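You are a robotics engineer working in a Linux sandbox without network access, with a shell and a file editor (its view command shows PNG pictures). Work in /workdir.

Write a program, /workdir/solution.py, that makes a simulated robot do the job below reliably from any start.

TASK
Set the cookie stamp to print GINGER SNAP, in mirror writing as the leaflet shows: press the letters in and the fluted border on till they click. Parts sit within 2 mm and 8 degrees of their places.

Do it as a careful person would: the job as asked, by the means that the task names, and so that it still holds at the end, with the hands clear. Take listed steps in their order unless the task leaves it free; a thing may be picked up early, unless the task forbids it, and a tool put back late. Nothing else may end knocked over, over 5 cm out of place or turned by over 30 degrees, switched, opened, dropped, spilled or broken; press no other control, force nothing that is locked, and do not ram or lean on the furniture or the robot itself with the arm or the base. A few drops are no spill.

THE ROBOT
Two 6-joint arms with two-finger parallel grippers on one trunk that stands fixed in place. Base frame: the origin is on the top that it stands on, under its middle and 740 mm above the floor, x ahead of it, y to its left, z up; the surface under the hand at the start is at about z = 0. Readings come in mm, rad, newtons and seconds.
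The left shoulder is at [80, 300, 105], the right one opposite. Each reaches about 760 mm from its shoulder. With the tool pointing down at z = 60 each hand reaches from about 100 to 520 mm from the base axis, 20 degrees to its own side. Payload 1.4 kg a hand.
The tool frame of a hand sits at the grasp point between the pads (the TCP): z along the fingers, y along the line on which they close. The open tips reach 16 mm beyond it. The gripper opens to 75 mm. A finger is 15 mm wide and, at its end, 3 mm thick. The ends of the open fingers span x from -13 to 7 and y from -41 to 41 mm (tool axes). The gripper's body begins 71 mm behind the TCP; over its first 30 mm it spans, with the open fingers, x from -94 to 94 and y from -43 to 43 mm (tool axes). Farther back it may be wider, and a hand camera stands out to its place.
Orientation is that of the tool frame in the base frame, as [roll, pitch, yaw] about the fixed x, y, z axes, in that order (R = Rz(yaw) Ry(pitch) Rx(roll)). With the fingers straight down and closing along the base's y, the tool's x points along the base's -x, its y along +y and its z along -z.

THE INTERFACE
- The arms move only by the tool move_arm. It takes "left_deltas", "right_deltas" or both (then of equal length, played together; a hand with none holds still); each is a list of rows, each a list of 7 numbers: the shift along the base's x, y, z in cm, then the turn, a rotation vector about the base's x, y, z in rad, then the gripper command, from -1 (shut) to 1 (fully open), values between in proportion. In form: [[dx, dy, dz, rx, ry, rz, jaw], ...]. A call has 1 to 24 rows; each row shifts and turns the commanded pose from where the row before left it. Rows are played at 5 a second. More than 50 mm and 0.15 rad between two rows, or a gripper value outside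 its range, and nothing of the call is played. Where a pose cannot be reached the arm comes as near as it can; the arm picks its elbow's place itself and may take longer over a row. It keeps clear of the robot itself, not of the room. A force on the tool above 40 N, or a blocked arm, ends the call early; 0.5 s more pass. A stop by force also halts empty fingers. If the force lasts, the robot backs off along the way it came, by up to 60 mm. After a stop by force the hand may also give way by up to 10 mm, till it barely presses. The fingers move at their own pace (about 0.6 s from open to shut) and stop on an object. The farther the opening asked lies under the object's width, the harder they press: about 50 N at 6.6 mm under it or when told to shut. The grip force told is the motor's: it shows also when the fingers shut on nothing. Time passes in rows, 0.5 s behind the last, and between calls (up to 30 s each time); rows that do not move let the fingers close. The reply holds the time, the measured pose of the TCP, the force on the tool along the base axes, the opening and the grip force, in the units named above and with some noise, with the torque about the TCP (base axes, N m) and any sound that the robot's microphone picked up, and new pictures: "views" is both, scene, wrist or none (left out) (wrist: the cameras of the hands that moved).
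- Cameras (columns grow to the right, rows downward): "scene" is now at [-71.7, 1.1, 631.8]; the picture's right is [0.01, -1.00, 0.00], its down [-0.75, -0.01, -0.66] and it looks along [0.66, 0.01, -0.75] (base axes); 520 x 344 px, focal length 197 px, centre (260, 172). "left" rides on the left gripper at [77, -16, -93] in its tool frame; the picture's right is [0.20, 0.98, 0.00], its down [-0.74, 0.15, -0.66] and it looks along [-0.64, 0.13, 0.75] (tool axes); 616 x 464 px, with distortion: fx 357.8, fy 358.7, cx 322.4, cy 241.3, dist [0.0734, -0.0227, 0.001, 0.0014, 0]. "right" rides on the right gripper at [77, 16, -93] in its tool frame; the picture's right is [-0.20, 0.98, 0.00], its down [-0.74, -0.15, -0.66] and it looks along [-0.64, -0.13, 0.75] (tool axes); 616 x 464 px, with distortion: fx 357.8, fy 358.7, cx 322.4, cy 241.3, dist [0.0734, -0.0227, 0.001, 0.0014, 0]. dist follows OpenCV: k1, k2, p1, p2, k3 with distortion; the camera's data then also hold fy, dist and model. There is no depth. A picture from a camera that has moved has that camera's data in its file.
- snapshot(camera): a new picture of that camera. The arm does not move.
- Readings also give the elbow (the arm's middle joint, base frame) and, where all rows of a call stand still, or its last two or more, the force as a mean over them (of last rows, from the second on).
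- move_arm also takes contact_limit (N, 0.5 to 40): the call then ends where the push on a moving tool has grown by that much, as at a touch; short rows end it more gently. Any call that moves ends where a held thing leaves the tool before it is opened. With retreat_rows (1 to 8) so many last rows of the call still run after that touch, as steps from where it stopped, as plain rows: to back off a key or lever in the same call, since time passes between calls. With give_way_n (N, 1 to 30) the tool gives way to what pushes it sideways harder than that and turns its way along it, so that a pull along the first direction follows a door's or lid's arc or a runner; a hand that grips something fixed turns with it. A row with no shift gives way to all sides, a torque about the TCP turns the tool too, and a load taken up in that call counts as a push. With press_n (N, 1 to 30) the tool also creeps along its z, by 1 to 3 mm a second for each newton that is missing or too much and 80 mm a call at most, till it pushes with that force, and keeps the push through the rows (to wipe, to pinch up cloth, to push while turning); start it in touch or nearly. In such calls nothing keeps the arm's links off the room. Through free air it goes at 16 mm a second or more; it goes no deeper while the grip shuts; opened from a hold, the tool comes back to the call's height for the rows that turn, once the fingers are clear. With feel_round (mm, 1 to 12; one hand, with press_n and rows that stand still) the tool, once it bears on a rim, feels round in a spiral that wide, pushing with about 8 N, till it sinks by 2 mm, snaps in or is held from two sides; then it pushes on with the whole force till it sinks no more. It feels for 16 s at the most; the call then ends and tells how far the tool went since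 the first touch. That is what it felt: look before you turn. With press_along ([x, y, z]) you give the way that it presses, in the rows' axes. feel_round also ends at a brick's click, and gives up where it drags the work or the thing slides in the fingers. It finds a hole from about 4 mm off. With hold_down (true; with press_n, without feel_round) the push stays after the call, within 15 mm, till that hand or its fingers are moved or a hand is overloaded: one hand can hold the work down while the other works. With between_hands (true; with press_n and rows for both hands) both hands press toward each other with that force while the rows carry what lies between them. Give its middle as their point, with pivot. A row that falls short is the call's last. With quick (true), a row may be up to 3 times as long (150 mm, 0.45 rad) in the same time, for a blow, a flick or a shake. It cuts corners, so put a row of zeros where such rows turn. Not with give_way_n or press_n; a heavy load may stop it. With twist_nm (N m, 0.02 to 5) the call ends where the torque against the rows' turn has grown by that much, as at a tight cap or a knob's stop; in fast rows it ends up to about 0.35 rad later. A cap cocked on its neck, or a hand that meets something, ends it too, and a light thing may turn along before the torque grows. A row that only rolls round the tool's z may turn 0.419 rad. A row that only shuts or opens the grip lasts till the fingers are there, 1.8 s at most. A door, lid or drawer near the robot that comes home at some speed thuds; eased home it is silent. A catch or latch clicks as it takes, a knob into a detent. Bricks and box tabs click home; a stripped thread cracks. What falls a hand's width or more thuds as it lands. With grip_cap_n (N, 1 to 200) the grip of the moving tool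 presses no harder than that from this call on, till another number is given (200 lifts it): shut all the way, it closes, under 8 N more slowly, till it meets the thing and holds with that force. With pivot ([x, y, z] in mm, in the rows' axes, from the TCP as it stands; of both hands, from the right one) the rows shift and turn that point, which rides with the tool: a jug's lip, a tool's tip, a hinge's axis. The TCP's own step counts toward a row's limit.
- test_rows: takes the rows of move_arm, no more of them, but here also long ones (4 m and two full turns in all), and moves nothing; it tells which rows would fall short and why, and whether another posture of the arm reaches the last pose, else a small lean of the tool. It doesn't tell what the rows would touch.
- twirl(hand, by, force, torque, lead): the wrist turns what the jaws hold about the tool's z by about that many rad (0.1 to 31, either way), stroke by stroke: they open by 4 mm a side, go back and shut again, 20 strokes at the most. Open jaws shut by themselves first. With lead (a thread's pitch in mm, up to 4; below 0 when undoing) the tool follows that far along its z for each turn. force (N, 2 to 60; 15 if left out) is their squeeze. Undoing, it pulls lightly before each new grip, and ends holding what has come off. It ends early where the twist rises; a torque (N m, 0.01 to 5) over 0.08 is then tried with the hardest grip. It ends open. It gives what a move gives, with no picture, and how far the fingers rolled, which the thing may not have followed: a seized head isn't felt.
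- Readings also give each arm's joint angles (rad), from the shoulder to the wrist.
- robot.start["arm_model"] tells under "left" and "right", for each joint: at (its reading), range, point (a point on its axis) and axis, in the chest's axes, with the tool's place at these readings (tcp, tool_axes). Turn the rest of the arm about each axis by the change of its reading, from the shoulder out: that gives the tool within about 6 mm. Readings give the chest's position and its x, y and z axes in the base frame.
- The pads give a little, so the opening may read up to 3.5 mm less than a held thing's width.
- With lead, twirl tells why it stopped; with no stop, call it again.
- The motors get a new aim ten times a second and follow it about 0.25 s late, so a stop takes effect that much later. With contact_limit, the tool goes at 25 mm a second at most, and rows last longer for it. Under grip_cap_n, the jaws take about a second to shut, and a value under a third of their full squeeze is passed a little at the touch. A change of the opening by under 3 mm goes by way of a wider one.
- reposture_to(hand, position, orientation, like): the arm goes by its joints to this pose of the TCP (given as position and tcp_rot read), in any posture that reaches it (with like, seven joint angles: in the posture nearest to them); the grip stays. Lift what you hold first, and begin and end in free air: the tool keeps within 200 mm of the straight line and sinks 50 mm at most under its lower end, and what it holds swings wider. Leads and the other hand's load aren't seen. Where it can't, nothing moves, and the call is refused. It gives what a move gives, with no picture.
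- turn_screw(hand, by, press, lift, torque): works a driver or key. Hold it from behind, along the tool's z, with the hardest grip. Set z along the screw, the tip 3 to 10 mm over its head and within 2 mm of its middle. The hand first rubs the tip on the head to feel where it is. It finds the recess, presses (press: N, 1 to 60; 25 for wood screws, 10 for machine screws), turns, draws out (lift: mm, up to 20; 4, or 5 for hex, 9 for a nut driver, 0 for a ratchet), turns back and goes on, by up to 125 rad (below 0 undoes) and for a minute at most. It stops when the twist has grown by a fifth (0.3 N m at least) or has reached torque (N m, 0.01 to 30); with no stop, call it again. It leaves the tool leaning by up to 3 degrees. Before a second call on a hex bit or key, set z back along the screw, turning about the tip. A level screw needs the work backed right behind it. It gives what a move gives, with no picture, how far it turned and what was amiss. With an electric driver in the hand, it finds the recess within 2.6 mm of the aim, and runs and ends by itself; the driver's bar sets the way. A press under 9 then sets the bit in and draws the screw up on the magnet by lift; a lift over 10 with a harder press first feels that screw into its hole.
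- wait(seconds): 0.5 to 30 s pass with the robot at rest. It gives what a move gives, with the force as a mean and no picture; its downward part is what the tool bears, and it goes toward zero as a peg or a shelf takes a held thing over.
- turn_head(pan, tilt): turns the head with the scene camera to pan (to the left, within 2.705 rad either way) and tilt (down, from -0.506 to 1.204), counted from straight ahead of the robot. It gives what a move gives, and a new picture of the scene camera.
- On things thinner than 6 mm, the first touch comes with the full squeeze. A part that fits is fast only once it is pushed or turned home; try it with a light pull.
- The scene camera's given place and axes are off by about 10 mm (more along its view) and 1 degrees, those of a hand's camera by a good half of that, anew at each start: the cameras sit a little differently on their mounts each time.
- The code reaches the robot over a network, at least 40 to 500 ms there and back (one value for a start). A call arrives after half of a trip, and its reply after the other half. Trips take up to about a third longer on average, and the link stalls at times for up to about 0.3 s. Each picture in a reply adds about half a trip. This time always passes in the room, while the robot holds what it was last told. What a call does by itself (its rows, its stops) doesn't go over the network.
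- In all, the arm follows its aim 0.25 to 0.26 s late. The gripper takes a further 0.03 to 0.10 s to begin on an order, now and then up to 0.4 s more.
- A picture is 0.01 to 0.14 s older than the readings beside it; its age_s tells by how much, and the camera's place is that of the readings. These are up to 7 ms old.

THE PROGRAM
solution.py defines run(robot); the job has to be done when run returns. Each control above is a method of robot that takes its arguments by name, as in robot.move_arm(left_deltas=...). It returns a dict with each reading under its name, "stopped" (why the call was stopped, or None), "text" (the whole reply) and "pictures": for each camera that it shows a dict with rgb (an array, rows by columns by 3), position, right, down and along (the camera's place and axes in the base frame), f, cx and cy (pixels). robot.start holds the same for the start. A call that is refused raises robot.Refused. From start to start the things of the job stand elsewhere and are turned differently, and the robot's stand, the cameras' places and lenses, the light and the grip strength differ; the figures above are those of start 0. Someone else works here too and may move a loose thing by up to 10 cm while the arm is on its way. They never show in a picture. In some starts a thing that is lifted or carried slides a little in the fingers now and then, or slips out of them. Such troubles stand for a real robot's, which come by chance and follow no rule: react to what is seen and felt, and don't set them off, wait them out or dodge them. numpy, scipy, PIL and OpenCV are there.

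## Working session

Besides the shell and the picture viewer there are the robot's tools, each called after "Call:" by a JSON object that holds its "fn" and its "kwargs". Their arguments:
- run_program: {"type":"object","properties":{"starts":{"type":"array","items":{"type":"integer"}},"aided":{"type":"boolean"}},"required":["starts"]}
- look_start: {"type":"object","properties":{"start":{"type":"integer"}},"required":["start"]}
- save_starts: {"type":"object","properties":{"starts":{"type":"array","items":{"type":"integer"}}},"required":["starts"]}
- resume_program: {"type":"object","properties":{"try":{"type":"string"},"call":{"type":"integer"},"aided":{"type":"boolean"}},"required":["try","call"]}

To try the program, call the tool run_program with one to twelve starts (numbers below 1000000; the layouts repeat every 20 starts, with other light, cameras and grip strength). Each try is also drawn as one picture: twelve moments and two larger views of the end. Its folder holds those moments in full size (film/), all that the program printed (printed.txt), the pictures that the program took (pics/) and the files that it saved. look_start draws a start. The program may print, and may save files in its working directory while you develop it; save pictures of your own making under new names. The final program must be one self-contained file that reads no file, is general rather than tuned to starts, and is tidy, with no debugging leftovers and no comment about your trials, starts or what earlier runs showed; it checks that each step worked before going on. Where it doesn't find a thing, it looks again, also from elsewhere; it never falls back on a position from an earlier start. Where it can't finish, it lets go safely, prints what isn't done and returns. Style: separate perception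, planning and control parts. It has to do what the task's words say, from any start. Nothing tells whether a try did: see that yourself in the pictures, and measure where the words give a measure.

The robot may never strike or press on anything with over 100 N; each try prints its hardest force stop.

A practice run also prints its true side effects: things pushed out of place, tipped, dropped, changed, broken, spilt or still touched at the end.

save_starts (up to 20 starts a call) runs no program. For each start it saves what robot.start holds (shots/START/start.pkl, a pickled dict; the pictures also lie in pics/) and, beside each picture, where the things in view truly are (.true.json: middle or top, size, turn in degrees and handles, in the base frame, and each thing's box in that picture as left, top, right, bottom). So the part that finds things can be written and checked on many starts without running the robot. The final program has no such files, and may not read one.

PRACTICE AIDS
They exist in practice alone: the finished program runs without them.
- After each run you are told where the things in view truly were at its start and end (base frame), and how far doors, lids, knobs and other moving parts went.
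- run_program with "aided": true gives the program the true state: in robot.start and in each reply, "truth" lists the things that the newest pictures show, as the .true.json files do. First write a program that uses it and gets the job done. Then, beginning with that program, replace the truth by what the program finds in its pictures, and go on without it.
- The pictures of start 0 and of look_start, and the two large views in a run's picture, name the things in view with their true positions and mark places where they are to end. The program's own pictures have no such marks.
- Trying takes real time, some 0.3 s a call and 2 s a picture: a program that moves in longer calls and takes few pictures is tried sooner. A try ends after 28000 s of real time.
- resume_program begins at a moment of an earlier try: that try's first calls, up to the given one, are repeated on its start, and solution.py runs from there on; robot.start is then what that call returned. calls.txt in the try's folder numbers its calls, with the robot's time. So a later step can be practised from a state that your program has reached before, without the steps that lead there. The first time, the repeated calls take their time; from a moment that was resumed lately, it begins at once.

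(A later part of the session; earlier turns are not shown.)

```bash
cd /workdir; ls; cat build.sh; wc -l src/*.py; awk 'length>120{c[FILENAME]++} END{for(f in c)print f,c[f]}' src/*.py
```

```text
__pycache__
ba0.py
bc.py
bh.py
bo0.py
bt.py
build.sh
bv.py
cal0.py
cr.py
cr2.py
dev_base.py
devwrap.py
devwrap_plain.py
e1.py
ed.py
em0.py
em1.py
exp_base.py
exp_reach.py
fing.py
fr.py
fr2.py
fr3.py
fr4.py
gl0.py
gl1.py
gl2.py
keep
kin.py
lay.py
lf0.py
lg.sh
lib.py
n7.py
n7b.py
n7c.py
n7d.py
n7e.py
n8.py
n9.py
old.py
pics
pp.sh
rep.py
rl.py
rp.py
runs
sheet.py
shots
solution.py
src
src_016
src_017
src_019
src_024
src_v1
st0.py
start0
t1.py
t2.py
t3.py
t4.py
t5.py
t6.py
t7.py
t8.py
t9.py
te.py
tmp
tp.py
tq.py
tr.py
tr2.py
tv.py
v0.py
v1.py
v2.py
v3.py
v4.py
v5.py
v6.py
vis0.py
zoom.py
#!/bin/bash
cd /workdir
if [ "$1" = final ]; then cat src/*.py > solution.py; else cat src/*.py devwrap.py > solution.py; fi
python -m py_compile solution.py && wc -l solution.py
   121 src/a_geometry.py
   217 src/b_models.py
   165 src/c_pictures.py
   313 src/d_finders.py
   302 src/e_world.py
   405 src/f_planning.py
   594 src/g_control.py
  2117 total
src/e_world.py 1
src/g_control.py 3
src/f_planning.py 7
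```

```bash
cd /workdir; cat src/a_geometry.py src/b_models.py src/c_pictures.py
```

```text
"""Sets a cookie stamp to print GINGER SNAP: presses in the ten letters, then the fluted border.

Parts: geometry, models of the things, perception, planning, control, and the job itself.
Lengths are in mm. A pose is a 4x4 matrix; a solid is a convex set of planes (n, d), n.p + d <= 0.
"""
from collections import Counter, namedtuple
from functools import cached_property, lru_cache, partial

import cv2
import numpy as np
from scipy.optimize import least_squares
from scipy.spatial import ConvexHull
from scipy.spatial.transform import Rotation

cv2.setNumThreads(1)
inv, norm = np.linalg.inv, np.linalg.norm

# ======================================================================================
# Geometry
# ======================================================================================

X, Y, Z = np.eye(3)


def pose(place=(0, 0, 0), rotation=np.eye(3)):
    place, rotation = np.asarray(place, float), np.asarray(rotation, float)
    matrix = np.zeros(np.broadcast_shapes(place.shape[:-1], rotation.shape[:-2]) + (4, 4))
    matrix[..., :3, :3], matrix[..., :3, 3], matrix[..., 3, 3] = rotation, place, 1
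    return matrix


def shift(x, y, z):
    return pose(np.stack(np.broadcast_arrays(x, y, z), -1))


def spin(axis, degrees):
    angle = np.radians(degrees)[..., None, None]
    cross = np.cross(np.eye(3), axis)
    return pose(rotation=np.eye(3) + np.sin(angle) * cross + (1 - np.cos(angle)) * cross @ cross)


def twist(vector):
    """The pose for a shift and a rotation vector."""
    return pose(vector[:3], cv2.Rodrigues(np.array(vector[3:6], float))[0])


def untwist(matrix):
    return np.concatenate([matrix[..., :3, 3], Rotation.from_matrix(matrix[..., :3, :3]).as_rotvec()], -1)


def apply(matrix, points):
    moved = np.asarray(points, float) @ np.swapaxes(matrix[..., :3, :3], -1, -2)
    return moved + (matrix[:3, 3] if matrix.ndim == 2 else matrix[..., None, :3, 3])


def unit(vectors):
    return vectors / norm(vectors, axis=-1, keepdims=True)


def apart(a, b):
    """Distance and angle (degrees) between two poses."""
    step = untwist(inv(a) @ b)
    return norm(step[:3]), np.degrees(norm(step[3:]))


def moved(a, b, distance=14, degrees=20):
    """Whether two poses are farther apart than this."""
    return (np.array(apart(a, b)) > (distance, degrees)).any()


def lean(matrix):
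    """Degrees between a pose's z axis and the vertical."""
    return np.degrees(np.arccos(np.clip(matrix[..., 2, 2], -1, 1)))


def heading(matrix):
    return np.degrees(np.arctan2(matrix[1, 0] - matrix[0, 1], matrix[0, 0] + matrix[1, 1]))


def levelled(matrix, height=None):
    return shift(*matrix[:2, 3], matrix[2, 3] if height is None else height) @ spin(Z, heading(matrix))


def grid(*axes):
    return np.stack(np.meshgrid(*axes, indexing='ij'), -1).reshape(-1, len(axes)).astype(float)


def steps(reach, step):
    return np.arange(-reach, reach + step / 2, step)


def nudges(reach, step, turn=0, turn_step=1):
    """Level shifts and turns on a grid."""
    x, y, degrees = grid(steps(reach, step), steps(reach, step), steps(turn, turn_step)).T
    return shift(x, y, 0) @ spin(Z, degrees)


def box(low, high):
    return np.r_[np.c_[np.eye(3), np.negative(high)], np.c_[-np.eye(3), low]]


def hull(points):
    return np.unique(ConvexHull(points).equations.round(5), axis=0)


def placed(solid, matrix):
    return solid @ inv(matrix)


def gap(solid, points):
    """How far points lie outside a solid, at least."""
    return (points @ solid[:, :3].T + solid[:, 3]).max(-1)


def behind(solid, points, margin):
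    """Which points a solid hides from the origin."""
    slope = points @ solid[:, :3].T
    crossing = (margin - solid[:, 3]) / np.where(slope == 0, 1e-9, slope)
    return np.where(slope < 0, crossing, 0).max(-1) < np.where(slope < 0, 1, np.minimum(crossing, 1)).min(-1)


# ======================================================================================
# Models of the things
# ======================================================================================
# An edge point is a row: place, direction along the edge, direction out of the shape, and the
# mix of red, green and blue that falls on the way out (none: any change of colour counts).

RED, BLUE, BRIGHT, DARK, ANY = np.array([[.6, -1, 0], [-1, 0, 1], [.33] * 3, [-.33] * 3, [0] * 3])


def edge(start, end, outward, colour, step=2.5, trim=1.0):
    start, end = np.asarray(start, float), np.asarray(end, float)
    length = norm(end - start)
    count = max(1, round(length / step))
    along = (end - start) / length
    places = start + np.outer(trim + (length - 2 * trim) * (np.arange(count) + .5) / count, along)
    return np.c_[places, np.tile(np.r_[along, outward, colour], (count, 1))]


class Block:
    """The twelve edges of a box, each with the two faces that meet in it."""

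    def __init__(self, low, high, colour, step):
        low, high = np.array(low, float), np.array(high, float)
        self.solid, self.corners = box(low, high), grid(*zip(low, high))
        rows, faces = [], []
        for i in range(6):
            for j in range(i + 1, 6):
                if i % 3 != j % 3:
                    pair = self.solid[[i, j]]
                    ends = self.corners[np.abs(self.corners @ pair[:, :3].T + pair[:, 3]).max(1) < 1e-6]
                    rows.append(edge(*ends, pair[:, :3].sum(0), colour, step))
                    faces += [(i, j)] * len(rows[-1])
        self.points, self.faces = np.vstack(rows), np.array(faces)

    def edges(self, eye, creases=False):
        """The outline as seen from the eye and, if asked, the edges round every face that shows well."""
        slant = self.solid @ np.r_[eye, 1] / norm(eye)
        seen = (slant > .1 * creases)[self.faces].sum(1)
        return self.points[seen >= 1 if creases else seen == 1]


# A letter's frame: origin under its middle, x along its 16 mm side, y to the top of the glyph.
BODY_HEIGHT, LETTER_HEIGHT, STROKE = 22.2, 26.0, 1.1
MIDDLE, SIGN = np.array([0, 0, 12.]), np.array([0, 0, 24.1])
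BODY = Block((-8.05, -10.05, 1.6), (8.05, 10.05, BODY_HEIGHT - .2), ANY, 1.8)
WHOLE_BODY = Block((-8.1, -10.1, .2), (8.1, 10.1, BODY_HEIGHT - .1), ANY, 1.8)
LETTER = Block((-8, -10, 0), (8, 10, LETTER_HEIGHT), ANY, 8)
SIGN_SOLID = box((-6.2, -8.2, BODY_HEIGHT), (6.2, 8.2, LETTER_HEIGHT))
STROKES = {
    'A': [[(-5.1, -7.1), (0, 7.1), (5.1, -7.1)], [(-3.3, -2.6), (3.3, -2.6)]],
    'E': [[(-5.1, 7.1), (5.1, 7.1), (5.1, -7.1), (-5.1, -7.1)], [(5.1, .3), (-2.5, .3)]],
    'G': [[(-5, 5.1), (-2.5, 7.1), (2.5, 7.1), (5.1, 4.3), (5.1, -4.3), (2.5, -7.1), (-2.5, -7.1),
           (-5.1, -4.3), (-5.1, -.6), (-.6, -.6)]],
    'I': [[(-3.5, 7.1), (3.5, 7.1)], [(0, 7.1), (0, -7.1)], [(-3.5, -7.1), (3.5, -7.1)]],
    'N': [[(5.1, -7.1), (5.1, 7.1), (-5.1, -7.1), (-5.1, 7.1)]],
    'P': [[(5.1, -7.1), (5.1, 7.1), (-2.4, 7.1), (-5.1, 5), (-5.1, 1.1), (-2.4, -1.1), (5.1, -1.1)]],
    'R': [[(5.1, -7.1), (5.1, 7.1), (-2.5, 7.1), (-5.1, 5.1), (-5.1, 1.6), (-2.5, -.4), (5.1, -.4)],
          [(0, -.4), (-5.1, -7.1)]],
    'S': [[(-5, 5.2), (-2.6, 7.1), (2.6, 7.1), (5.1, 5.1), (5.1, 2.2), (2.6, .4), (-2.6, -.4), (-5.1, -2.2),
           (-5.1, -5.1), (-2.6, -7.1), (2.6, -7.1), (5, -5.2)]],
}
SAME_UPSIDE_DOWN = 'INS'


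def on_face(points):
    """Which points in the plane lie on the face that bears the sign."""
    return (np.abs(points) < (7.6, 9.6)).all(-1)


class Glyph:
    """The raised red sign on a letter, in mirror writing."""

    def __init__(self, lines):
        self.segments = np.array([pair for line in lines for pair in zip(line, line[1:])], float)
        rows = []
        for start, end in np.pad(self.segments, ((0, 0), (0, 0), (0, 1))):
            along = unit(end - start)
            side = np.cross(Z, along)
            for out in (side, -side):
                rows.append(edge(start + STROKE * out, end + STROKE * out, out, RED, 1.3, .2))
            for tip, out in ((start, -along), (end, along)):
                rows.append(np.r_[tip + STROKE * out, side, out, RED])
        rows = np.vstack(rows)
        self.outline = rows[self.distance(rows[:, :2] + .5 * rows[:, 6:8]) > .48]

    def distance(self, points):
        """How far points in the plane lie outside the strokes."""
        start, run = self.segments[:, 0], self.segments[:, 1] - self.segments[:, 0]
        offset = points[..., None, :] - start
        part = np.clip((offset * run).sum(-1) / (run * run).sum(-1), 0, 1)
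        return norm(offset - part[..., None] * run, axis=-1).min(-1) - STROKE

    def edges(self, eye):
        """The outline of the red as seen from the eye, and the edges of the body that it leaves free."""
        sight = eye[:2] / max(eye[2] - LETTER_HEIGHT, 1)
        red = self.outline.copy()
        red[:, 2] = np.where(red[:, 6:8] @ sight > 0, BODY_HEIGHT, LETTER_HEIGHT)
        red[~on_face(red[:, :2] + .5 * red[:, 6:8] + (BODY_HEIGHT - red[:, 2:3]) * sight), 9:] = ANY
        body = BODY.edges(eye)
        rows = np.r_[red, body]
        probe = np.r_[red[:, :2] + .7 * red[:, 6:8], body[:, :2]]
        rise = np.linspace(BODY_HEIGHT, LETTER_HEIGHT, 4) - rows[:, 2:3]
        room = self.distance(probe[:, None] + rise[..., None] * sight).min(1)
        return rows[room > np.repeat([.55, .8], [len(red), len(body)])]


GLYPHS = {name: Glyph(lines) for name, lines in STROKES.items()}

# The border's frame: origin under its middle, y along its length.
BORDER_HEIGHT, HOLE_HALF, WALL_MIDDLE = 28.0, np.array([35.6, 66.4]), np.array([37.2, 68.2])
BORDER = Block((-39.4, -70.7, .8), (39.4, 70.7, BORDER_HEIGHT), RED, 2.3)
HOLE = Block((*-HOLE_HALF, 2.3), (*HOLE_HALF, BORDER_HEIGHT), RED, 2.3)
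WALLS = [box((-39, -70, 0), (-35.4, 70, 28)), box((35.4, -70, 0), (39, 70, 28)),
         box((-39, -70, 0), (39, -66.4, 28)), box((-39, 66.4, 0), (39, 70, 28))]


def rectangle(half, height, step):
    corners = np.c_[np.multiply(half, [(1, 1), (-1, 1), (-1, -1), (1, -1)]), [height] * 4]
    return np.vstack([np.linspace(a, b, round(norm(b - a) / step), endpoint=False)
                      for a, b in zip(corners, np.roll(corners, 1, 0))])


def border_edges(eye):
    """The border's outline and that of the opening through it.

    Seen at a flat angle, the top of a far wall may glare; from near, the crease inside it stands in for it.
    """
    outline = BORDER.edges(eye)
    outline[:, :2] -= .57 * outline[:, 6:8] * np.abs(outline[:, 5:6])
    rims = HOLE.points[HOLE.points[:, 5] == 0] * np.r_[[1] * 6, -1, -1, 0, 1, 1, 1]
    other = HOLE.corners[:2, 2].sum() - rims[:, 2:3]
    through = eye + (rims[:, :3] - eye) * (other - eye[2]) / (rims[:, 2:3] - eye[2])
    creases = rims[((eye - rims[:, :3]) * rims[:, 6:9]).sum(1) > 15] * np.r_[[1] * 9, ANY]

    def glaring(rows):
        distance = norm(eye - rows[:, :3], axis=1)
        return (rows[:, 2] == BORDER_HEIGHT) & (distance < 260) & (eye[2] - BORDER_HEIGHT < .68 * distance)

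    return np.r_[outline[~glaring(outline)], creases[glaring(creases)] + np.r_[.45 * Z, [0] * 9],
                 rims[(np.abs(through[:, :2]) < HOLE_HALF - .5).all(1)]]


# The stamp's frame: origin on the middle of its blue plate, x toward the row of six sockets.
STAMP_HEIGHT, SOCKET_DEPTH, SOCKET_HALF = 34.0, 10.0, np.array([10.4, 8.4])
PLATE = Block((-34.86, -65.91, -9.84), (34.86, 65.91, 0), BLUE, 3)
FOOT = box((-50, -80, -STAMP_HEIGHT), (50, 80, -10))
TEXT = 'GINGERSNAP'
SEATS = [shift(x, 20 * i - 10 * (count - 1), -SOCKET_DEPTH) @ spin(Z, -90)
         for x, count in ((19, 6), (-19, 4)) for i in range(count)]
BORDER_SEAT = shift(0, 0, -12)
UNDER_SIGN = box((-8, -10, 0), (8, 10, BODY_HEIGHT - 1.2))


def stamp_edges(eye, filled):
    """The plate's outline, the near rims of the empty sockets and the signs in the filled ones."""
    rows = [PLATE.edges(eye)]
    for socket, seat in enumerate(SEATS):
        if socket in filled:
            sign = GLYPHS[TEXT[socket]].edges(apply(inv(seat), eye))
            sign = sign[sign[:, 2] >= BODY_HEIGHT][::2]
            rows.append(np.c_[apply(seat, sign[:, :3]), sign[:, 3:6] @ seat[:3, :3].T,
                              sign[:, 6:9] @ seat[:3, :3].T, sign[:, 9:]])
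            continue
        centre, half = seat[:3, 3] * [1, 1, 0], np.r_[SOCKET_HALF, 0]
        for out in (X, -X, Y, -Y):
            middle, run = centre + out * half, np.cross(Z, out) * half
            if (eye - middle) @ out > -3:
                rows.append(edge(middle - run, middle + run, -out, BRIGHT, 3.2, 1.5))
    rows = np.vstack(rows)
    for socket in filled:
        rows = rows[~behind(placed(UNDER_SIGN, pose(-eye) @ SEATS[socket]), rows[:, :3] - eye, .8)]
    return rows


# The leaflet's frame: origin under the middle of its front edge, x to the back. It leans back.
LEAFLET_SOLID = hull([(x, y, z) for y in (-212, 212) for x, z in ((0, 0), (153, 267), (195, 0))])
LEAFLET_INK = np.array([[' .+#'.index(cell) for cell in row] for row in (
    '...... ..  .... ... ', '     +. ...... .. ..', '                    ', '.++.    +++.  ...   ',
    '.####+ .++++. .++++.', '+####+ .+++.. ..++. ', '..+++. .....   .... ', '                    ',
    '.    .        .. ...', ' ..    .#++.  ......', '.++++. +####+.#####+', '.+++++ #####+.#####+',
    '.++##. ..++#..#####+', '.....         ......', '....................')], float).ravel()
LEAFLET_CELLS = apply(spin(Y, 30), grid(np.arange(290, 0, -20), np.arange(190, -200, -20), [0])[:, ::-1])

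# The hand, in the tool's frame. FINGER: corners of one finger, y counted from its inner face.
DOWN, TIP, JAW_OPEN = spin(Y, 180), 14.0, 75.0
FINGER = np.array([(6.42, 2.36, 15.04), (6.69, 7.19, -13.04), (7.01, 22.44, -50), (4.88, .03, 14.54),
                   (-6.42, -.35, 12.34), (-37.34, 1.32, -22), (6, 0, -22), (6, 0, -14), (-75, 3, -64),
                   (9, 3, -66), (9, 34, -66)])
PALM = np.r_[grid([-94, -72, 72, 94], steps(43, 17.2), [-71]), grid([-40, 0, 40], [-43, 0, 43], [-71]),
             grid([-92], [-20, 0, 20], [-58]), grid([-94, 0, 100], [-43, 43], [-105]),
             grid([-50, 50], [-45, 45], [-150, -210])]


def fingers(opening):
    return [(FINGER + Y * opening / 2) * [1, side, 1] for side in (1, -1)]


def finger_edges(opening):
    return np.vstack([edge(corners[a], corners[b], Y * side * out, DARK, 2.2, 1.5)
                      for corners, side in zip(fingers(opening), (1, -1))
                      for a, b, out in ((0, 1, 1), (1, 2, 1), (3, 4, -1), (4, 5, -1))])


@lru_cache
def hand_solids(opening):
    """What hides things from the hand's own camera."""
    pieces = [0, 1, 3, 4, 5, 6], [1, 2, 5, 7, 8, 9, 10]
    return [hull(corners[piece]) for corners in fingers(opening) for piece in pieces] + [
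        box((-94, -45, -140), (10, 45, -62))]


def hand_points(opening):
    """Points on the hand that must keep clear of things."""
    return np.vstack([np.linspace(corners[a], corners[b], count) for corners in fingers(opening)
                      for a, b, count in ((0, 1, 4), (1, 2, 3), (4, 5, 5), (5, 8, 3), (3, 4, 2))] + [PALM])


# ======================================================================================
# Perception
# ======================================================================================

CELL = 2.5
TABLE = np.stack(np.meshgrid(np.arange(20, 700, CELL), np.arange(-700, 700, CELL), [0.], indexing='ij'), -1)[:, :, 0]


class Fit(namedtuple('Fit', 'pose share count')):
    """A fitted pose, with the share and the number of edge points that the picture bears out."""

    @property
    def merit(self):
        return self.count * self.share ** 2


@lru_cache
def lens_maps(fx, fy, cx, cy, distortion, shape):
    lens = np.array([[fx, 0, cx], [0, fy, cy], [0, 0, 1]])
    u, v = cv2.initUndistortRectifyMap(lens, np.array(distortion), None, lens, shape[::-1], cv2.CV_32FC1)
    return u, v, (u > 3) & (u < shape[1] - 4) & (v > 3) & (v < shape[0] - 4)


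def camera_pose(data):
    axes = Rotation.from_matrix(np.transpose([data['right'], data['down'], data['along']]))
    return pose(data['position'], axes.as_matrix())


class Picture:
    """An undistorted picture with the camera's pose and the solids that stand in its view."""

    def __init__(self, data, camera=None, solids=()):
        self.focal = np.array([data['f'], data.get('fy', data['f'])])
        self.centre = np.array([data['cx'], data['cy']])
        rgb = np.asarray(data['rgb'], np.float32)
        u, v, self.valid = lens_maps(*self.focal, *self.centre, tuple(data.get('dist', (0.,) * 5)), rgb.shape[:2])
        self.rgb = np.clip(cv2.remap(rgb, u, v, cv2.INTER_CUBIC, borderMode=cv2.BORDER_REPLICATE), 0, 255)
        camera = camera_pose(data) if camera is None else camera
        self.camera, self.view, self.eye, self.solids = camera, inv(camera), camera[:3, 3], list(solids)

    @cached_property
    def red(self):
        red, green, blue = cv2.split(self.rgb)
        return np.clip((red + blue - 2 * green) / (red + green + blue + 30) / .18 - .1, 0, 1)

    @cached_property
    def warmth(self):
        """Below zero on the blue plate, well above it on wood."""
        red, _, blue = cv2.split(cv2.GaussianBlur(self.rgb, (0, 0), 1))
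        return (red - blue) / (red + blue + 20)

    def distance(self, point):
        return norm(point - self.eye)

    def scale(self, point):
        """Pixels to the mm at a point."""
        return self.focal[0] / max(apply(self.view, point)[2], 50)

    def pixels(self, points):
        local = apply(self.view, points)
        return local[..., :2] / np.maximum(local[..., 2:], 1) * self.focal + self.centre

    def on_level(self, pixels, height):
        """Where the rays through pixels meet a level plane."""
        flat = (pixels - self.centre) / self.focal
        rays = np.concatenate([flat, np.ones_like(flat[..., :1])], -1) @ self.camera[:3, :3].T
        return self.eye + rays * (height - self.eye[2]) / np.minimum(rays[..., 2:], -1e-3)

    def sample(self, image, pixels):
        flat = pixels.reshape(-1, 2).astype(np.float32)
        padded = np.resize(flat, (len(flat) // 512 + 1, 512, 2))
        values = cv2.remap(image, padded, None, cv2.INTER_LINEAR, borderMode=cv2.BORDER_REPLICATE)
        return values.reshape((-1,) + image.shape[2:])[:len(flat)].reshape(pixels.shape[:-1] + image.shape[2:])

    def sees(self, points, solids=(), margin=.8):
        """Which points lie in the picture with nothing in front of them."""
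        pixels = self.pixels(points)
        inside = np.clip(pixels, 0, np.array(self.valid.shape[::-1]) - 1).astype(int)
        seen = self.valid[inside[..., 1], inside[..., 0]] & (np.abs(pixels - inside).max(-1) < 1)
        local = apply(self.view, points)
        seen &= local[..., 2] > 20
        for solid in (*self.solids, *solids):
            seen &= ~behind(solid @ self.camera, local, margin)
        return seen

    def open_to(self, height, solids=(), margin=2):
        """A mask of the pixels whose rays get down to a level."""
        rows, columns = self.valid.shape
        pixels = np.stack(np.meshgrid(np.arange(1.5, columns, 4), np.arange(1.5, rows, 4)), -1)
        seen = self.sees(self.on_level(pixels, height), solids, margin).astype(np.float32)
        return (cv2.resize(seen, (columns, rows)) > .7) * self.valid.astype(np.float32)

    def from_above(self, image, height):
        """An image laid out on the cells of the table, as if all it shows were at that height."""
        return self.sample(image, self.pixels(TABLE + Z * height))

    def project_edges(self, rows, matrix):
        """Pixels of edge points, and the directions across the edges and out of the shape."""
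        pixels = self.pixels(apply(matrix, rows[:, :3]))
        along, out = (self.pixels(apply(matrix, rows[:, :3] + .01 * rows[:, k:k + 3])) - pixels for k in (3, 6))
        across = along[..., ::-1] * [1, -1] / (norm(along, axis=-1, keepdims=True) + 1e-12)
        return pixels, np.where((across * out).sum(-1, keepdims=True) < 0, -across, across)

    def contrast(self, inner, outer, colours):
        """The step between two colours in the mix asked for, relative to their brightness."""
        step = inner - outer
        size = np.where(colours.any(-1), (step * colours).sum(-1), norm(step, axis=-1) * .5)
        return size / ((inner + outer).mean(-1) / 2 + 30)

    def find_edges(self, pixels, across, colours, reach):
        """For each edge point, how far off the edge lies in the picture, and its contrast."""
        steps = np.arange(-reach - 1.5, reach + 1.6, .5)
        lines = pixels[:, None] + steps[:, None] * across[:, None]
        along = across[:, None, ::-1] * [1, -1]
        profile = sum(self.sample(self.rgb, lines + k * along) for k in (-.8, 0, .8)) / 3
        fall = profile[:, :-4] - profile[:, 4:]
        fall = np.where(colours.any(-1)[:, None], (fall * colours[:, None]).sum(-1), norm(fall, axis=-1))
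        steps, rows = steps[2:-2], np.arange(len(pixels))
        best = (fall * np.exp(-.5 * (steps / reach) ** 2))[:, 1:-1].argmax(1) + 1
        a, b, c = (fall[rows, best + k] for k in (-1, 0, 1))
        offset = steps[best] + .5 * np.clip(.5 * (a - c) / np.minimum(a - 2 * b + c, -1e-6), -1, 1)
        return offset, self.contrast(profile[rows, best], profile[rows, best + 4], colours)

    def rate(self, edges, start, poses, solids=(), width=1.0):
        """How well a model's edges, as they look at start, meet the picture's at each of some poses."""
        rows = edges(apply(inv(start), self.eye))
        rows = rows[self.sees(apply(start, rows[:, :3]), solids)]
        if len(rows) < 8:
            return np.zeros(len(poses))
        rows = rows[::len(rows) // 160 + 1]
        across = self.project_edges(rows, start)[1] * max(1.5, width * self.scale(start[:3, 3]))
        pixels = self.pixels(apply(poses, rows[:, :3]))
        inner, outer = (self.sample(self.rgb, pixels + side * across) for side in (-1, 1))
        return np.clip(self.contrast(inner, outer, rows[:, 9:]), -.1, .25).mean(1)

    def fit(self, edges, start, spread, reach, solids=(), axes=np.eye(3), prior=None):
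        """Fits a model's edges to those within reach (mm) in the picture.

        spread tells how far (mm, degrees) along and about the axes it may lie from the prior pose.
        """
        matrix, prior = start, start if prior is None else prior
        weights = np.kron(np.eye(2), axes.T @ prior[:3, :3]) / np.r_[spread[:3], np.radians(spread[3:])][:, None]
        stiffness, widest = weights.T @ weights, reach * self.scale(start[:3, 3])
        for span in [round(r) for r in widest * .65 ** np.arange(8) if r > 2.5] + [2, 2]:
            rows = edges(apply(inv(matrix), self.eye))
            rows = rows[self.sees(apply(matrix, rows[:, :3]), solids)]
            if len(rows) < 8:
                return Fit(matrix, 0, 0)
            pixels, across = self.project_edges(rows, matrix)
            offset, contrast = self.find_edges(pixels, across, rows[:, 9:], span)
            found, target = contrast > .045, pixels + across * offset[:, None]
            for _ in range(3):
                local = apply(self.view @ matrix, rows[:, :3])
                depth = np.maximum(local[:, 2:], 1)
                miss = ((target - local[:, :2] / depth * self.focal - self.centre) * across).sum(1)
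                pull = across * self.focal / depth
                pull = np.c_[pull, -(pull * local[:, :2] / depth).sum(1)] @ (self.view @ matrix)[:3, :3]
                slope = np.c_[pull, np.cross(rows[:, :3], pull)]
                weighted = slope.T * found / ((span / 4) ** 2 + miss ** 2)
                matrix = matrix @ twist(np.linalg.solve(
                    weighted @ slope + stiffness, weighted @ miss - stiffness @ untwist(inv(prior) @ matrix)))
        good = found & (np.abs(miss) < 1)
        return Fit(matrix, good.mean(), good.sum())
```

```bash
cd /workdir; cat src/d_finders.py
```

```text
def climb(rate, best, *stages):
    """Searches level poses on ever finer grids. Returns the best and its rating."""
    for stage in stages:
        poses = best @ nudges(*stage)
        ratings = rate(poses)
        best = poses[ratings.argmax()]
    return best, ratings.max()


def peaks(image, size, least):
    """Places on the table where an image from above, smoothed over size (mm), peaks."""
    smooth = cv2.GaussianBlur(image, (0, 0), size / CELL / 3)
    top = (smooth > least) & (smooth == cv2.dilate(smooth, np.ones((round(size / CELL) | 1,) * 2)))
    return TABLE[top][np.argsort(-smooth[top])]


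def find_mount(shots, mount, opening):
    """Where a hand's camera sits, from the fingers in the mean of its pictures."""
    mean = Picture({**shots[0], 'rgb': np.mean([shot['rgb'] for shot in shots], 0)}, np.eye(4))
    rows, start = finger_edges(opening), inv(mount)
    poses = pose(grid(steps(14, 1.4), steps(14, 1.4), steps(20, 4))) @ start
    best = poses[mean.rate(lambda eye: rows, start, poses, width=1.5).argmax()]
    fit = mean.fit(lambda eye: rows, best, (6, 6, 10, .6, .6, .6), 2.5, prior=start)
    return inv(fit.pose) if fit.share > .45 else mount


def find_table_sides(pictures):
    """How far the wooden top reaches to the left and to the right."""
    places, wood, seen = grid(np.arange(-40, 640, 5), steps(1000, 5), [0]), 0, 1e-6
    for picture in pictures:
        pixels, shown = picture.pixels(places), picture.sees(places)
        warmth, red = picture.sample(picture.warmth, pixels), picture.sample(picture.rgb, pixels)[:, 0]
        typical = shown & (warmth > np.percentile(warmth[shown & (norm(places, axis=1) < 600)], 70))
        wood += shown * (warmth > .68 * np.median(warmth[typical])) * (red > .55 * np.percentile(red[typical], 75))
        seen += shown
    sides = []
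    for beyond in (places[:, 1] - 480, -places[:, 1] - 480):
        index = np.int32(beyond[beyond >= 0]) // 5
        share = np.bincount(index, wood[beyond >= 0]) / (np.bincount(index, seen[beyond >= 0]) + 5)
        sides.append(480 + 5 * np.cumsum(np.minimum(share, .3) - .08).argmax())
    return sides


def find_leaflet(picture, near, *stages):
    """Matches the leaflet's pattern of ink. Returns its pose and the correlation."""
    free = picture.open_to(0)
    blur = partial(cv2.GaussianBlur, ksize=(0, 0), sigmaX=min(6 * picture.scale(apply(near, (60, 0, 100))), 12))
    dark = -blur(picture.rgb.mean(2) * free) / (blur(free) + 1e-3)
    both = np.dstack([dark, free])

    def rate(poses):
        values, seen = np.moveaxis(picture.sample(both, picture.pixels(apply(poses, LEAFLET_CELLS))), -1, 0)
        count = seen.sum(1, keepdims=True) + 1e-6
        a, b = ((v - (v * seen).sum(1, keepdims=True) / count) * seen for v in (values, LEAFLET_INK))
        return (a * b).sum(1) / (norm(a, axis=1) * norm(b, axis=1) + 1e-6) * np.minimum(count[:, 0] / 70, 1)

    return climb(rate, near, *stages)


def spot_stamp(picture, solids, height=STAMP_HEIGHT):
    """The rough pose of the largest blue patch, or None."""
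    free = picture.open_to(height, solids)
    cold = np.maximum(.04 - picture.warmth, 0) * free
    coldest = cv2.GaussianBlur(picture.from_above(cold, height), (0, 0), 12 / CELL).max()
    blue = np.clip(3 * cold / max(coldest, .05) - 1, 0, 1)
    found = peaks(picture.from_above(blue, height), 90, .12)
    if not len(found):
        return None
    inside = grid(steps(30, 10), steps(60, 12), [-5])
    around = np.r_[rectangle((43, 74), -5, 12), rectangle((55, 86), -5, 12)]
    image, weights = (blue - .25) * free, np.repeat([1, -1], [len(inside), len(around)])

    def rate(poses):
        return picture.sample(image, picture.pixels(apply(poses, np.r_[inside, around]))) @ weights

    return climb(rate, pose(found[0] + Z * height), (50, 10, 90, 12), (9, 3, 9, 3))[0]


def lock_on(picture, edges, start, spread, solids):
    """Fits a level thing that lies within about 8 mm of start."""
    best, _ = climb(lambda poses: picture.rate(edges, start, poses, solids, 1.2), start, (8, 2, 4.5, 1.5))
    return picture.fit(edges, best, spread, 3, solids)


def find_stamp(picture, near, filled, solids, slack=1.0, heights=(STAMP_HEIGHT,)):
    """The best fit of the stamp, starting from where it was and from where blue shows."""
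    edges, spread, starts = partial(stamp_edges, filled=filled), np.multiply((6, 6, 3, 1, 1, 4), slack), []
    for height in heights:
        starts.append(levelled(near, height))
        spotted = spot_stamp(picture, solids, height)
        if spotted is not None:
            if len(filled) < 4:
                spotted = picture.fit(PLATE.edges, spotted, spread, 10, solids).pose
            starts += [spotted, spotted @ spin(Z, 180)]

    def worth(fit):
        return fit.merit * (1 if apart(fit.pose, near)[1] < 90 else .85)

    best = max((lock_on(picture, edges, start, spread, solids) for start in starts), key=worth)
    return max(best, picture.fit(edges, best.pose @ spin(Z, 180), spread, 3, solids), key=worth)


def find_border(picture, near, solids):
    """The best fit of the border, starting from where it was and from where much red shows."""
    spread = (6, 6, 3, 1.5, 1.5, 4)
    fits = [] if near is None else [lock_on(picture, border_edges, near, spread, solids)]
    if fits and fits[0].share > .75 and fits[0].count > 120:
        return fits[0]
    free = picture.open_to(BORDER_HEIGHT, solids)
    rims = np.vstack([rectangle(WALL_MIDDLE, height, 12) for height in (4, BORDER_HEIGHT - 2)])
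    for place in peaks(picture.from_above(picture.red * free, 18), 120, .07)[:1]:
        image = cv2.GaussianBlur((picture.red - .25) * free, (0, 0), 2.5 * picture.scale(place))
        best, _ = climb(lambda poses: picture.sample(image, picture.pixels(apply(poses, rims))).mean(1),
                        pose(place + 3 * Z), (63, 7, 90, 9), (6, 2, 8, 2))
        fits.append(lock_on(picture, border_edges, best, spread, solids))
    return max(fits, key=lambda fit: fit.merit, default=Fit(None, 0, 0))


SIGN_STEP, SIGN_SIZE, SIGN_SLIDE = .75, 39, 8
SIGN_GRID = SIGN_STEP * grid(*[steps(SIGN_SIZE // 2, 1)] * 2, [0])
SIGN_KEYS = [(name, turn) for name in GLYPHS for turn in range(0, 180 if name in SAME_UPSIDE_DOWN else 360, 10)]
SIGN_RISES = np.linspace(BODY_HEIGHT, LETTER_HEIGHT, 6) - SIGN[2]
GLARES = 0, .5, .9


@lru_cache
def sign_masks():
    """Every glyph, and the face that it stands on, at every turn."""
    places = [(name, apply(spin(Z, -turn), SIGN_GRID)[:, :2]) for name, turn in SIGN_KEYS]
    masks = [(np.clip(.5 - GLYPHS[name].distance(points), 0, 1), on_face(points)) for name, points in places]
    return np.float32(masks).swapaxes(0, 1).reshape(2, -1, SIGN_SIZE, SIGN_SIZE)


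def sign_match(layers, face, red, seen):
    """How well glyphs, given layer by layer, correlate with patches of red. Glare may pale their tops."""
    whole, matches = np.max(layers, 0), []
    area = np.maximum(face, whole > .5)
    count, total, squares = area @ seen.T + 1e-3, area @ (red * seen).T, area @ (red ** 2 * seen).T
    for glare in GLARES:
        model = area * (whole - glare * layers[-1])
        mean = model @ seen.T / count
        spread = (model ** 2 @ seen.T - count * mean ** 2 + 5) * (squares - total ** 2 / count + .004 * count)
        matches.append((model @ (red * seen).T - mean * total) / np.sqrt(spread) - .04 * glare)
    return np.max(matches, 0), count / area.sum(-1, keepdims=True)


def likeness(picture, name, matrix, solids):
    """How well a glyph at a pose matches the red there (1: fully), and what share of it is in view."""
    points, eye = grid(steps(12, .6), steps(14, .6), [SIGN[2]]), apply(inv(matrix), picture.eye)
    rays = points[:, :2] + SIGN_RISES[:, None, None] * (eye - points)[:, :2] / max(eye[2] - SIGN[2], 1)
    layers = np.clip(.5 - GLYPHS[name].distance(rays) * picture.scale(matrix[:3, 3]) / 2.5, 0, 1)
    points = apply(matrix, points)
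    red, seen = picture.sample(picture.red, picture.pixels(points)), picture.sees(points, solids)
    match, in_view = sign_match(layers, on_face(rays[0]), red, 1. * seen)
    return match, in_view[0]


class Reading(namedtuple('Reading', 'name fit match in_view')):
    @property
    def score(self):
        return self.match + .4 * self.fit.share

    @property
    def sound(self):
        return self.score > 1.08 and self.fit.share > .62 and self.fit.count > 45 and self.in_view > .75


def read_as(picture, name, start, solids):
    fit = picture.fit(GLYPHS[name].edges, start, (4, 4, 2, .7, .7, 8), 1.6, solids)
    return Reading(name, fit, *likeness(picture, name, fit.pose, solids))


def read_letter(picture, pixel, level, solids):
    """The likeliest readings of an upright letter whose red lies about a pixel, the best first."""
    centre = picture.on_level(pixel, level + SIGN[2])
    span = steps(SIGN_SIZE // 2 + SIGN_SLIDE, 1)
    points = centre + SIGN_STEP * grid(span, span, [0])
    red, seen = (np.lib.stride_tricks.sliding_window_view(np.float32(image).reshape(len(span), -1), (SIGN_SIZE,) * 2)
                 .reshape(-1, SIGN_SIZE ** 2)
                 for image in (picture.sample(picture.red, picture.pixels(points)), picture.sees(points, solids)))
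    sight = (picture.eye - centre)[:2] / (picture.eye - centre)[2]
    glyphs, faces = sign_masks()

    def layer(masks, rise):
        return np.roll(masks, np.round(-sight * rise / SIGN_STEP).astype(int), (1, 2)).reshape(len(masks), -1)

    match, in_view = sign_match([layer(glyphs, rise) for rise in SIGN_RISES], layer(faces, SIGN_RISES[0]), red, seen)
    match *= np.minimum(in_view + .3, 1)
    slides, tried, readings = SIGN_STEP * grid(*[steps(SIGN_SLIDE, 1)] * 2, [0]), [], []
    for index in np.argsort(-match.max(1))[:40]:
        name, turn = SIGN_KEYS[index]
        if len(tried) > 4 or match[index].max() < max(match.max() - .15, .35):
            break
        if not any(name == other and abs((turn - angle + 180) % 360 - 180) < 40 for other, angle in tried):
            tried.append((name, turn))
            start = pose(centre + slides[match[index].argmax()] - SIGN) @ spin(Z, turn)
            readings.append(read_as(picture, name, start, solids))
    return sorted(readings, key=lambda reading: -reading.score)


def read_again(picture, name, near, solids):
    """Looks for a known letter near its last place."""
    rate = partial(picture.rate, GLYPHS[name].edges, near, solids=solids, width=.7)
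    return read_as(picture, name, climb(rate, near, (12, 1.5, 4, 4))[0], solids)


def tipped_edges(eye):
    return WHOLE_BODY.edges(eye, creases=True)


def pale_spots(picture, free, least):
    """Places where something of a letter's size is paler than what is round it."""
    pale = picture.from_above(picture.rgb.min(2), 16)
    seen = picture.from_above(free, 16) * (norm(TABLE - picture.eye, axis=-1) < 350)
    shares = [cv2.GaussianBlur(seen, (0, 0), size / CELL) for size in (5, 15)]
    inner, outer = (cv2.GaussianBlur(pale * seen, (0, 0), size / CELL) / (share + 1e-3)
                    for size, share in zip((5, 15), shares))
    return peaks((inner - outer) / (outer + 25) * (shares[0] > .8), 8, least) + 16 * Z


def turns(axis, tips, headings):
    heading, tip = grid(np.arange(0, headings, 10), tips).T
    return spin(Z, heading) @ spin(axis, tip)


LYING = np.r_[turns(Y, [90], 180), turns(X, [90, 180], 180)]
LEANING = np.r_[turns(Y, [35, 62], 360), turns(X, [35, 62], 360)]


def plain(picture, matrix, solids):
    """Whether the faces of a body that show, but for the one with the sign, are each of one pale colour."""
    warmth = []
    for face, plane in enumerate(WHOLE_BODY.solid):
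        points = MIDDLE + grid(steps(5, 1), steps(7, 1), steps(7, 1))
        points = apply(matrix, points - np.outer(gap(plane[None], points), plane[:3]))
        pixels = picture.pixels(points[picture.sees(points, solids)])
        slant = unit(picture.eye - points.mean(0)) @ matrix[:3, :3] @ plane[:3]
        if face != 2 and slant > .3 and len(pixels) > 500:
            green = picture.sample(picture.rgb, pixels)[:, 1]
            if green.std() > .3 * green.mean() or picture.sample(picture.red, pixels).mean() > .15:
                return False
            warmth.append(picture.sample(picture.warmth, pixels).mean())
    return -.08 < min(warmth, default=1) < .22


def sign_side(picture, matrix):
    """A body's pose, turned so that its sign is where red shows, or else out of sight."""
    options = matrix @ pose(MIDDLE) @ spin(X, [0, 90, 180, 270]) @ pose(-MIDDLE)
    points = apply(matrix, MIDDLE) + grid(steps(24, .8), steps(24, .8), [0])
    red, rays = picture.sample(picture.red, picture.pixels(points)), 2 * (points - picture.eye)

    def borne_out(option):
        sign, body = (behind(placed(solid, pose(-picture.eye) @ option), rays, 0) for solid in (SIGN_SOLID, BODY.solid))
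        faces_camera = apply(inv(option), picture.eye)[2] > BODY_HEIGHT
        return (red - .1) @ (sign & (faces_camera | ~body))

    return max(options, key=borne_out)


def fit_body(picture, start, level, tilt, solids):
    """Fits a letter's bare body, and slides it along the line of sight till it rests on a level."""
    fit = picture.fit(tipped_edges, start, (4, 4, 2, tilt, tilt, 10), 2, solids)
    ray, lowest = apply(fit.pose, MIDDLE) - picture.eye, apply(fit.pose, LETTER.corners)[:, 2].min()
    whole = picture.sees(apply(fit.pose, LETTER.corners)).mean() > .7
    sound = whole and fit.count > 35 and plain(picture, fit.pose, solids)
    return Fit(pose(ray * (level - lowest) / ray[2]) @ fit.pose, fit.share * sound, fit.count)


def find_tipped(picture, spot, level, solids):
    """The best fit of a letter that lies, leans or stands on its head at a pale spot."""
    fits, shifts = [], nudges(10.5, 1.5)
    for turned, tilt, favour in ((LYING, 1, 1), (LEANING, 12, .8)):
        heights = level - apply(turned, LETTER.corners - MIDDLE)[..., 2].min(1)
        starts = pose(picture.on_level(picture.pixels(spot), heights[:, None])) @ turned @ pose(-MIDDLE)
        ratings = np.array([picture.rate(tipped_edges, start, shifts @ start, solids) for start in starts])
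        for index in np.argsort(-ratings.max(1))[:10]:
            start = shifts[ratings[index].argmax()] @ starts[index]
            fit = picture.fit(tipped_edges, start, (4, 4, 2, tilt, tilt, 10), 2, solids)
            fits.append((fit.merit * favour, fit))
        best = max(fits, key=lambda fit: fit[0])[1]
        if not .55 < best.share < .9:
            break
    return fit_body(picture, sign_side(picture, best.pose), level, 1, solids)


def follow_tipped(picture, near, solids):
    """The best fit of a tipped letter near its last place."""
    middle = pose(apply(near, MIDDLE))
    poses = middle @ nudges(15, 1.5, 8, 4) @ inv(middle) @ near
    start = poses[picture.rate(tipped_edges, near, poses, solids).argmax()]
    tilt = 1 if abs(lean(near) - 90) < 6 else 8
    return fit_body(picture, start, apply(near, LETTER.corners)[:, 2].min(), tilt, solids)


def find_held(picture, part, tool, solids, may_slide):
    """Where a part sits between the fingers, or None. It has slid only if the picture clearly says so."""
    axes = tool[:3, :3]
    give, swing, least = (2, 9, .75) if part.name == BORDER_NAME else (1, 36, .7)
    firm, loose = (.6, .3 * give, .6, .5 * give, 1.5, .5), (4, .5 * give, 4, give, 8, give)
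    fit = picture.fit(part.edges, part.pose, firm, 1.5, solids, axes)
    if may_slide and fit.share < .8:
        guesses = []
        for turn in steps(swing, swing / 6):
            start = tool @ shift(0, 0, TIP) @ spin(Y, turn) @ shift(0, 0, -TIP) @ inv(tool) @ part.pose
            poses = pose(grid(steps(12, 1.5), [0], steps(12, 1.5)) @ axes.T / give) @ start
            ratings = picture.rate(part.edges, start, poses, solids, 1 / give)
            guesses.append((ratings.max(), poses[ratings.argmax()]))
        starts = [part.pose] + [start for _, start in sorted(guesses, key=lambda guess: -guess[0])[:3]]
        slid = max((picture.fit(part.edges, start, loose, 2, solids, axes) for start in starts),
                   key=lambda fit: fit.share)
        if slid.share > max(fit.share + .15, least) and slid.count > 30:
            fit = slid
    return fit.pose if fit.share > .6 and fit.count > 25 else None
```

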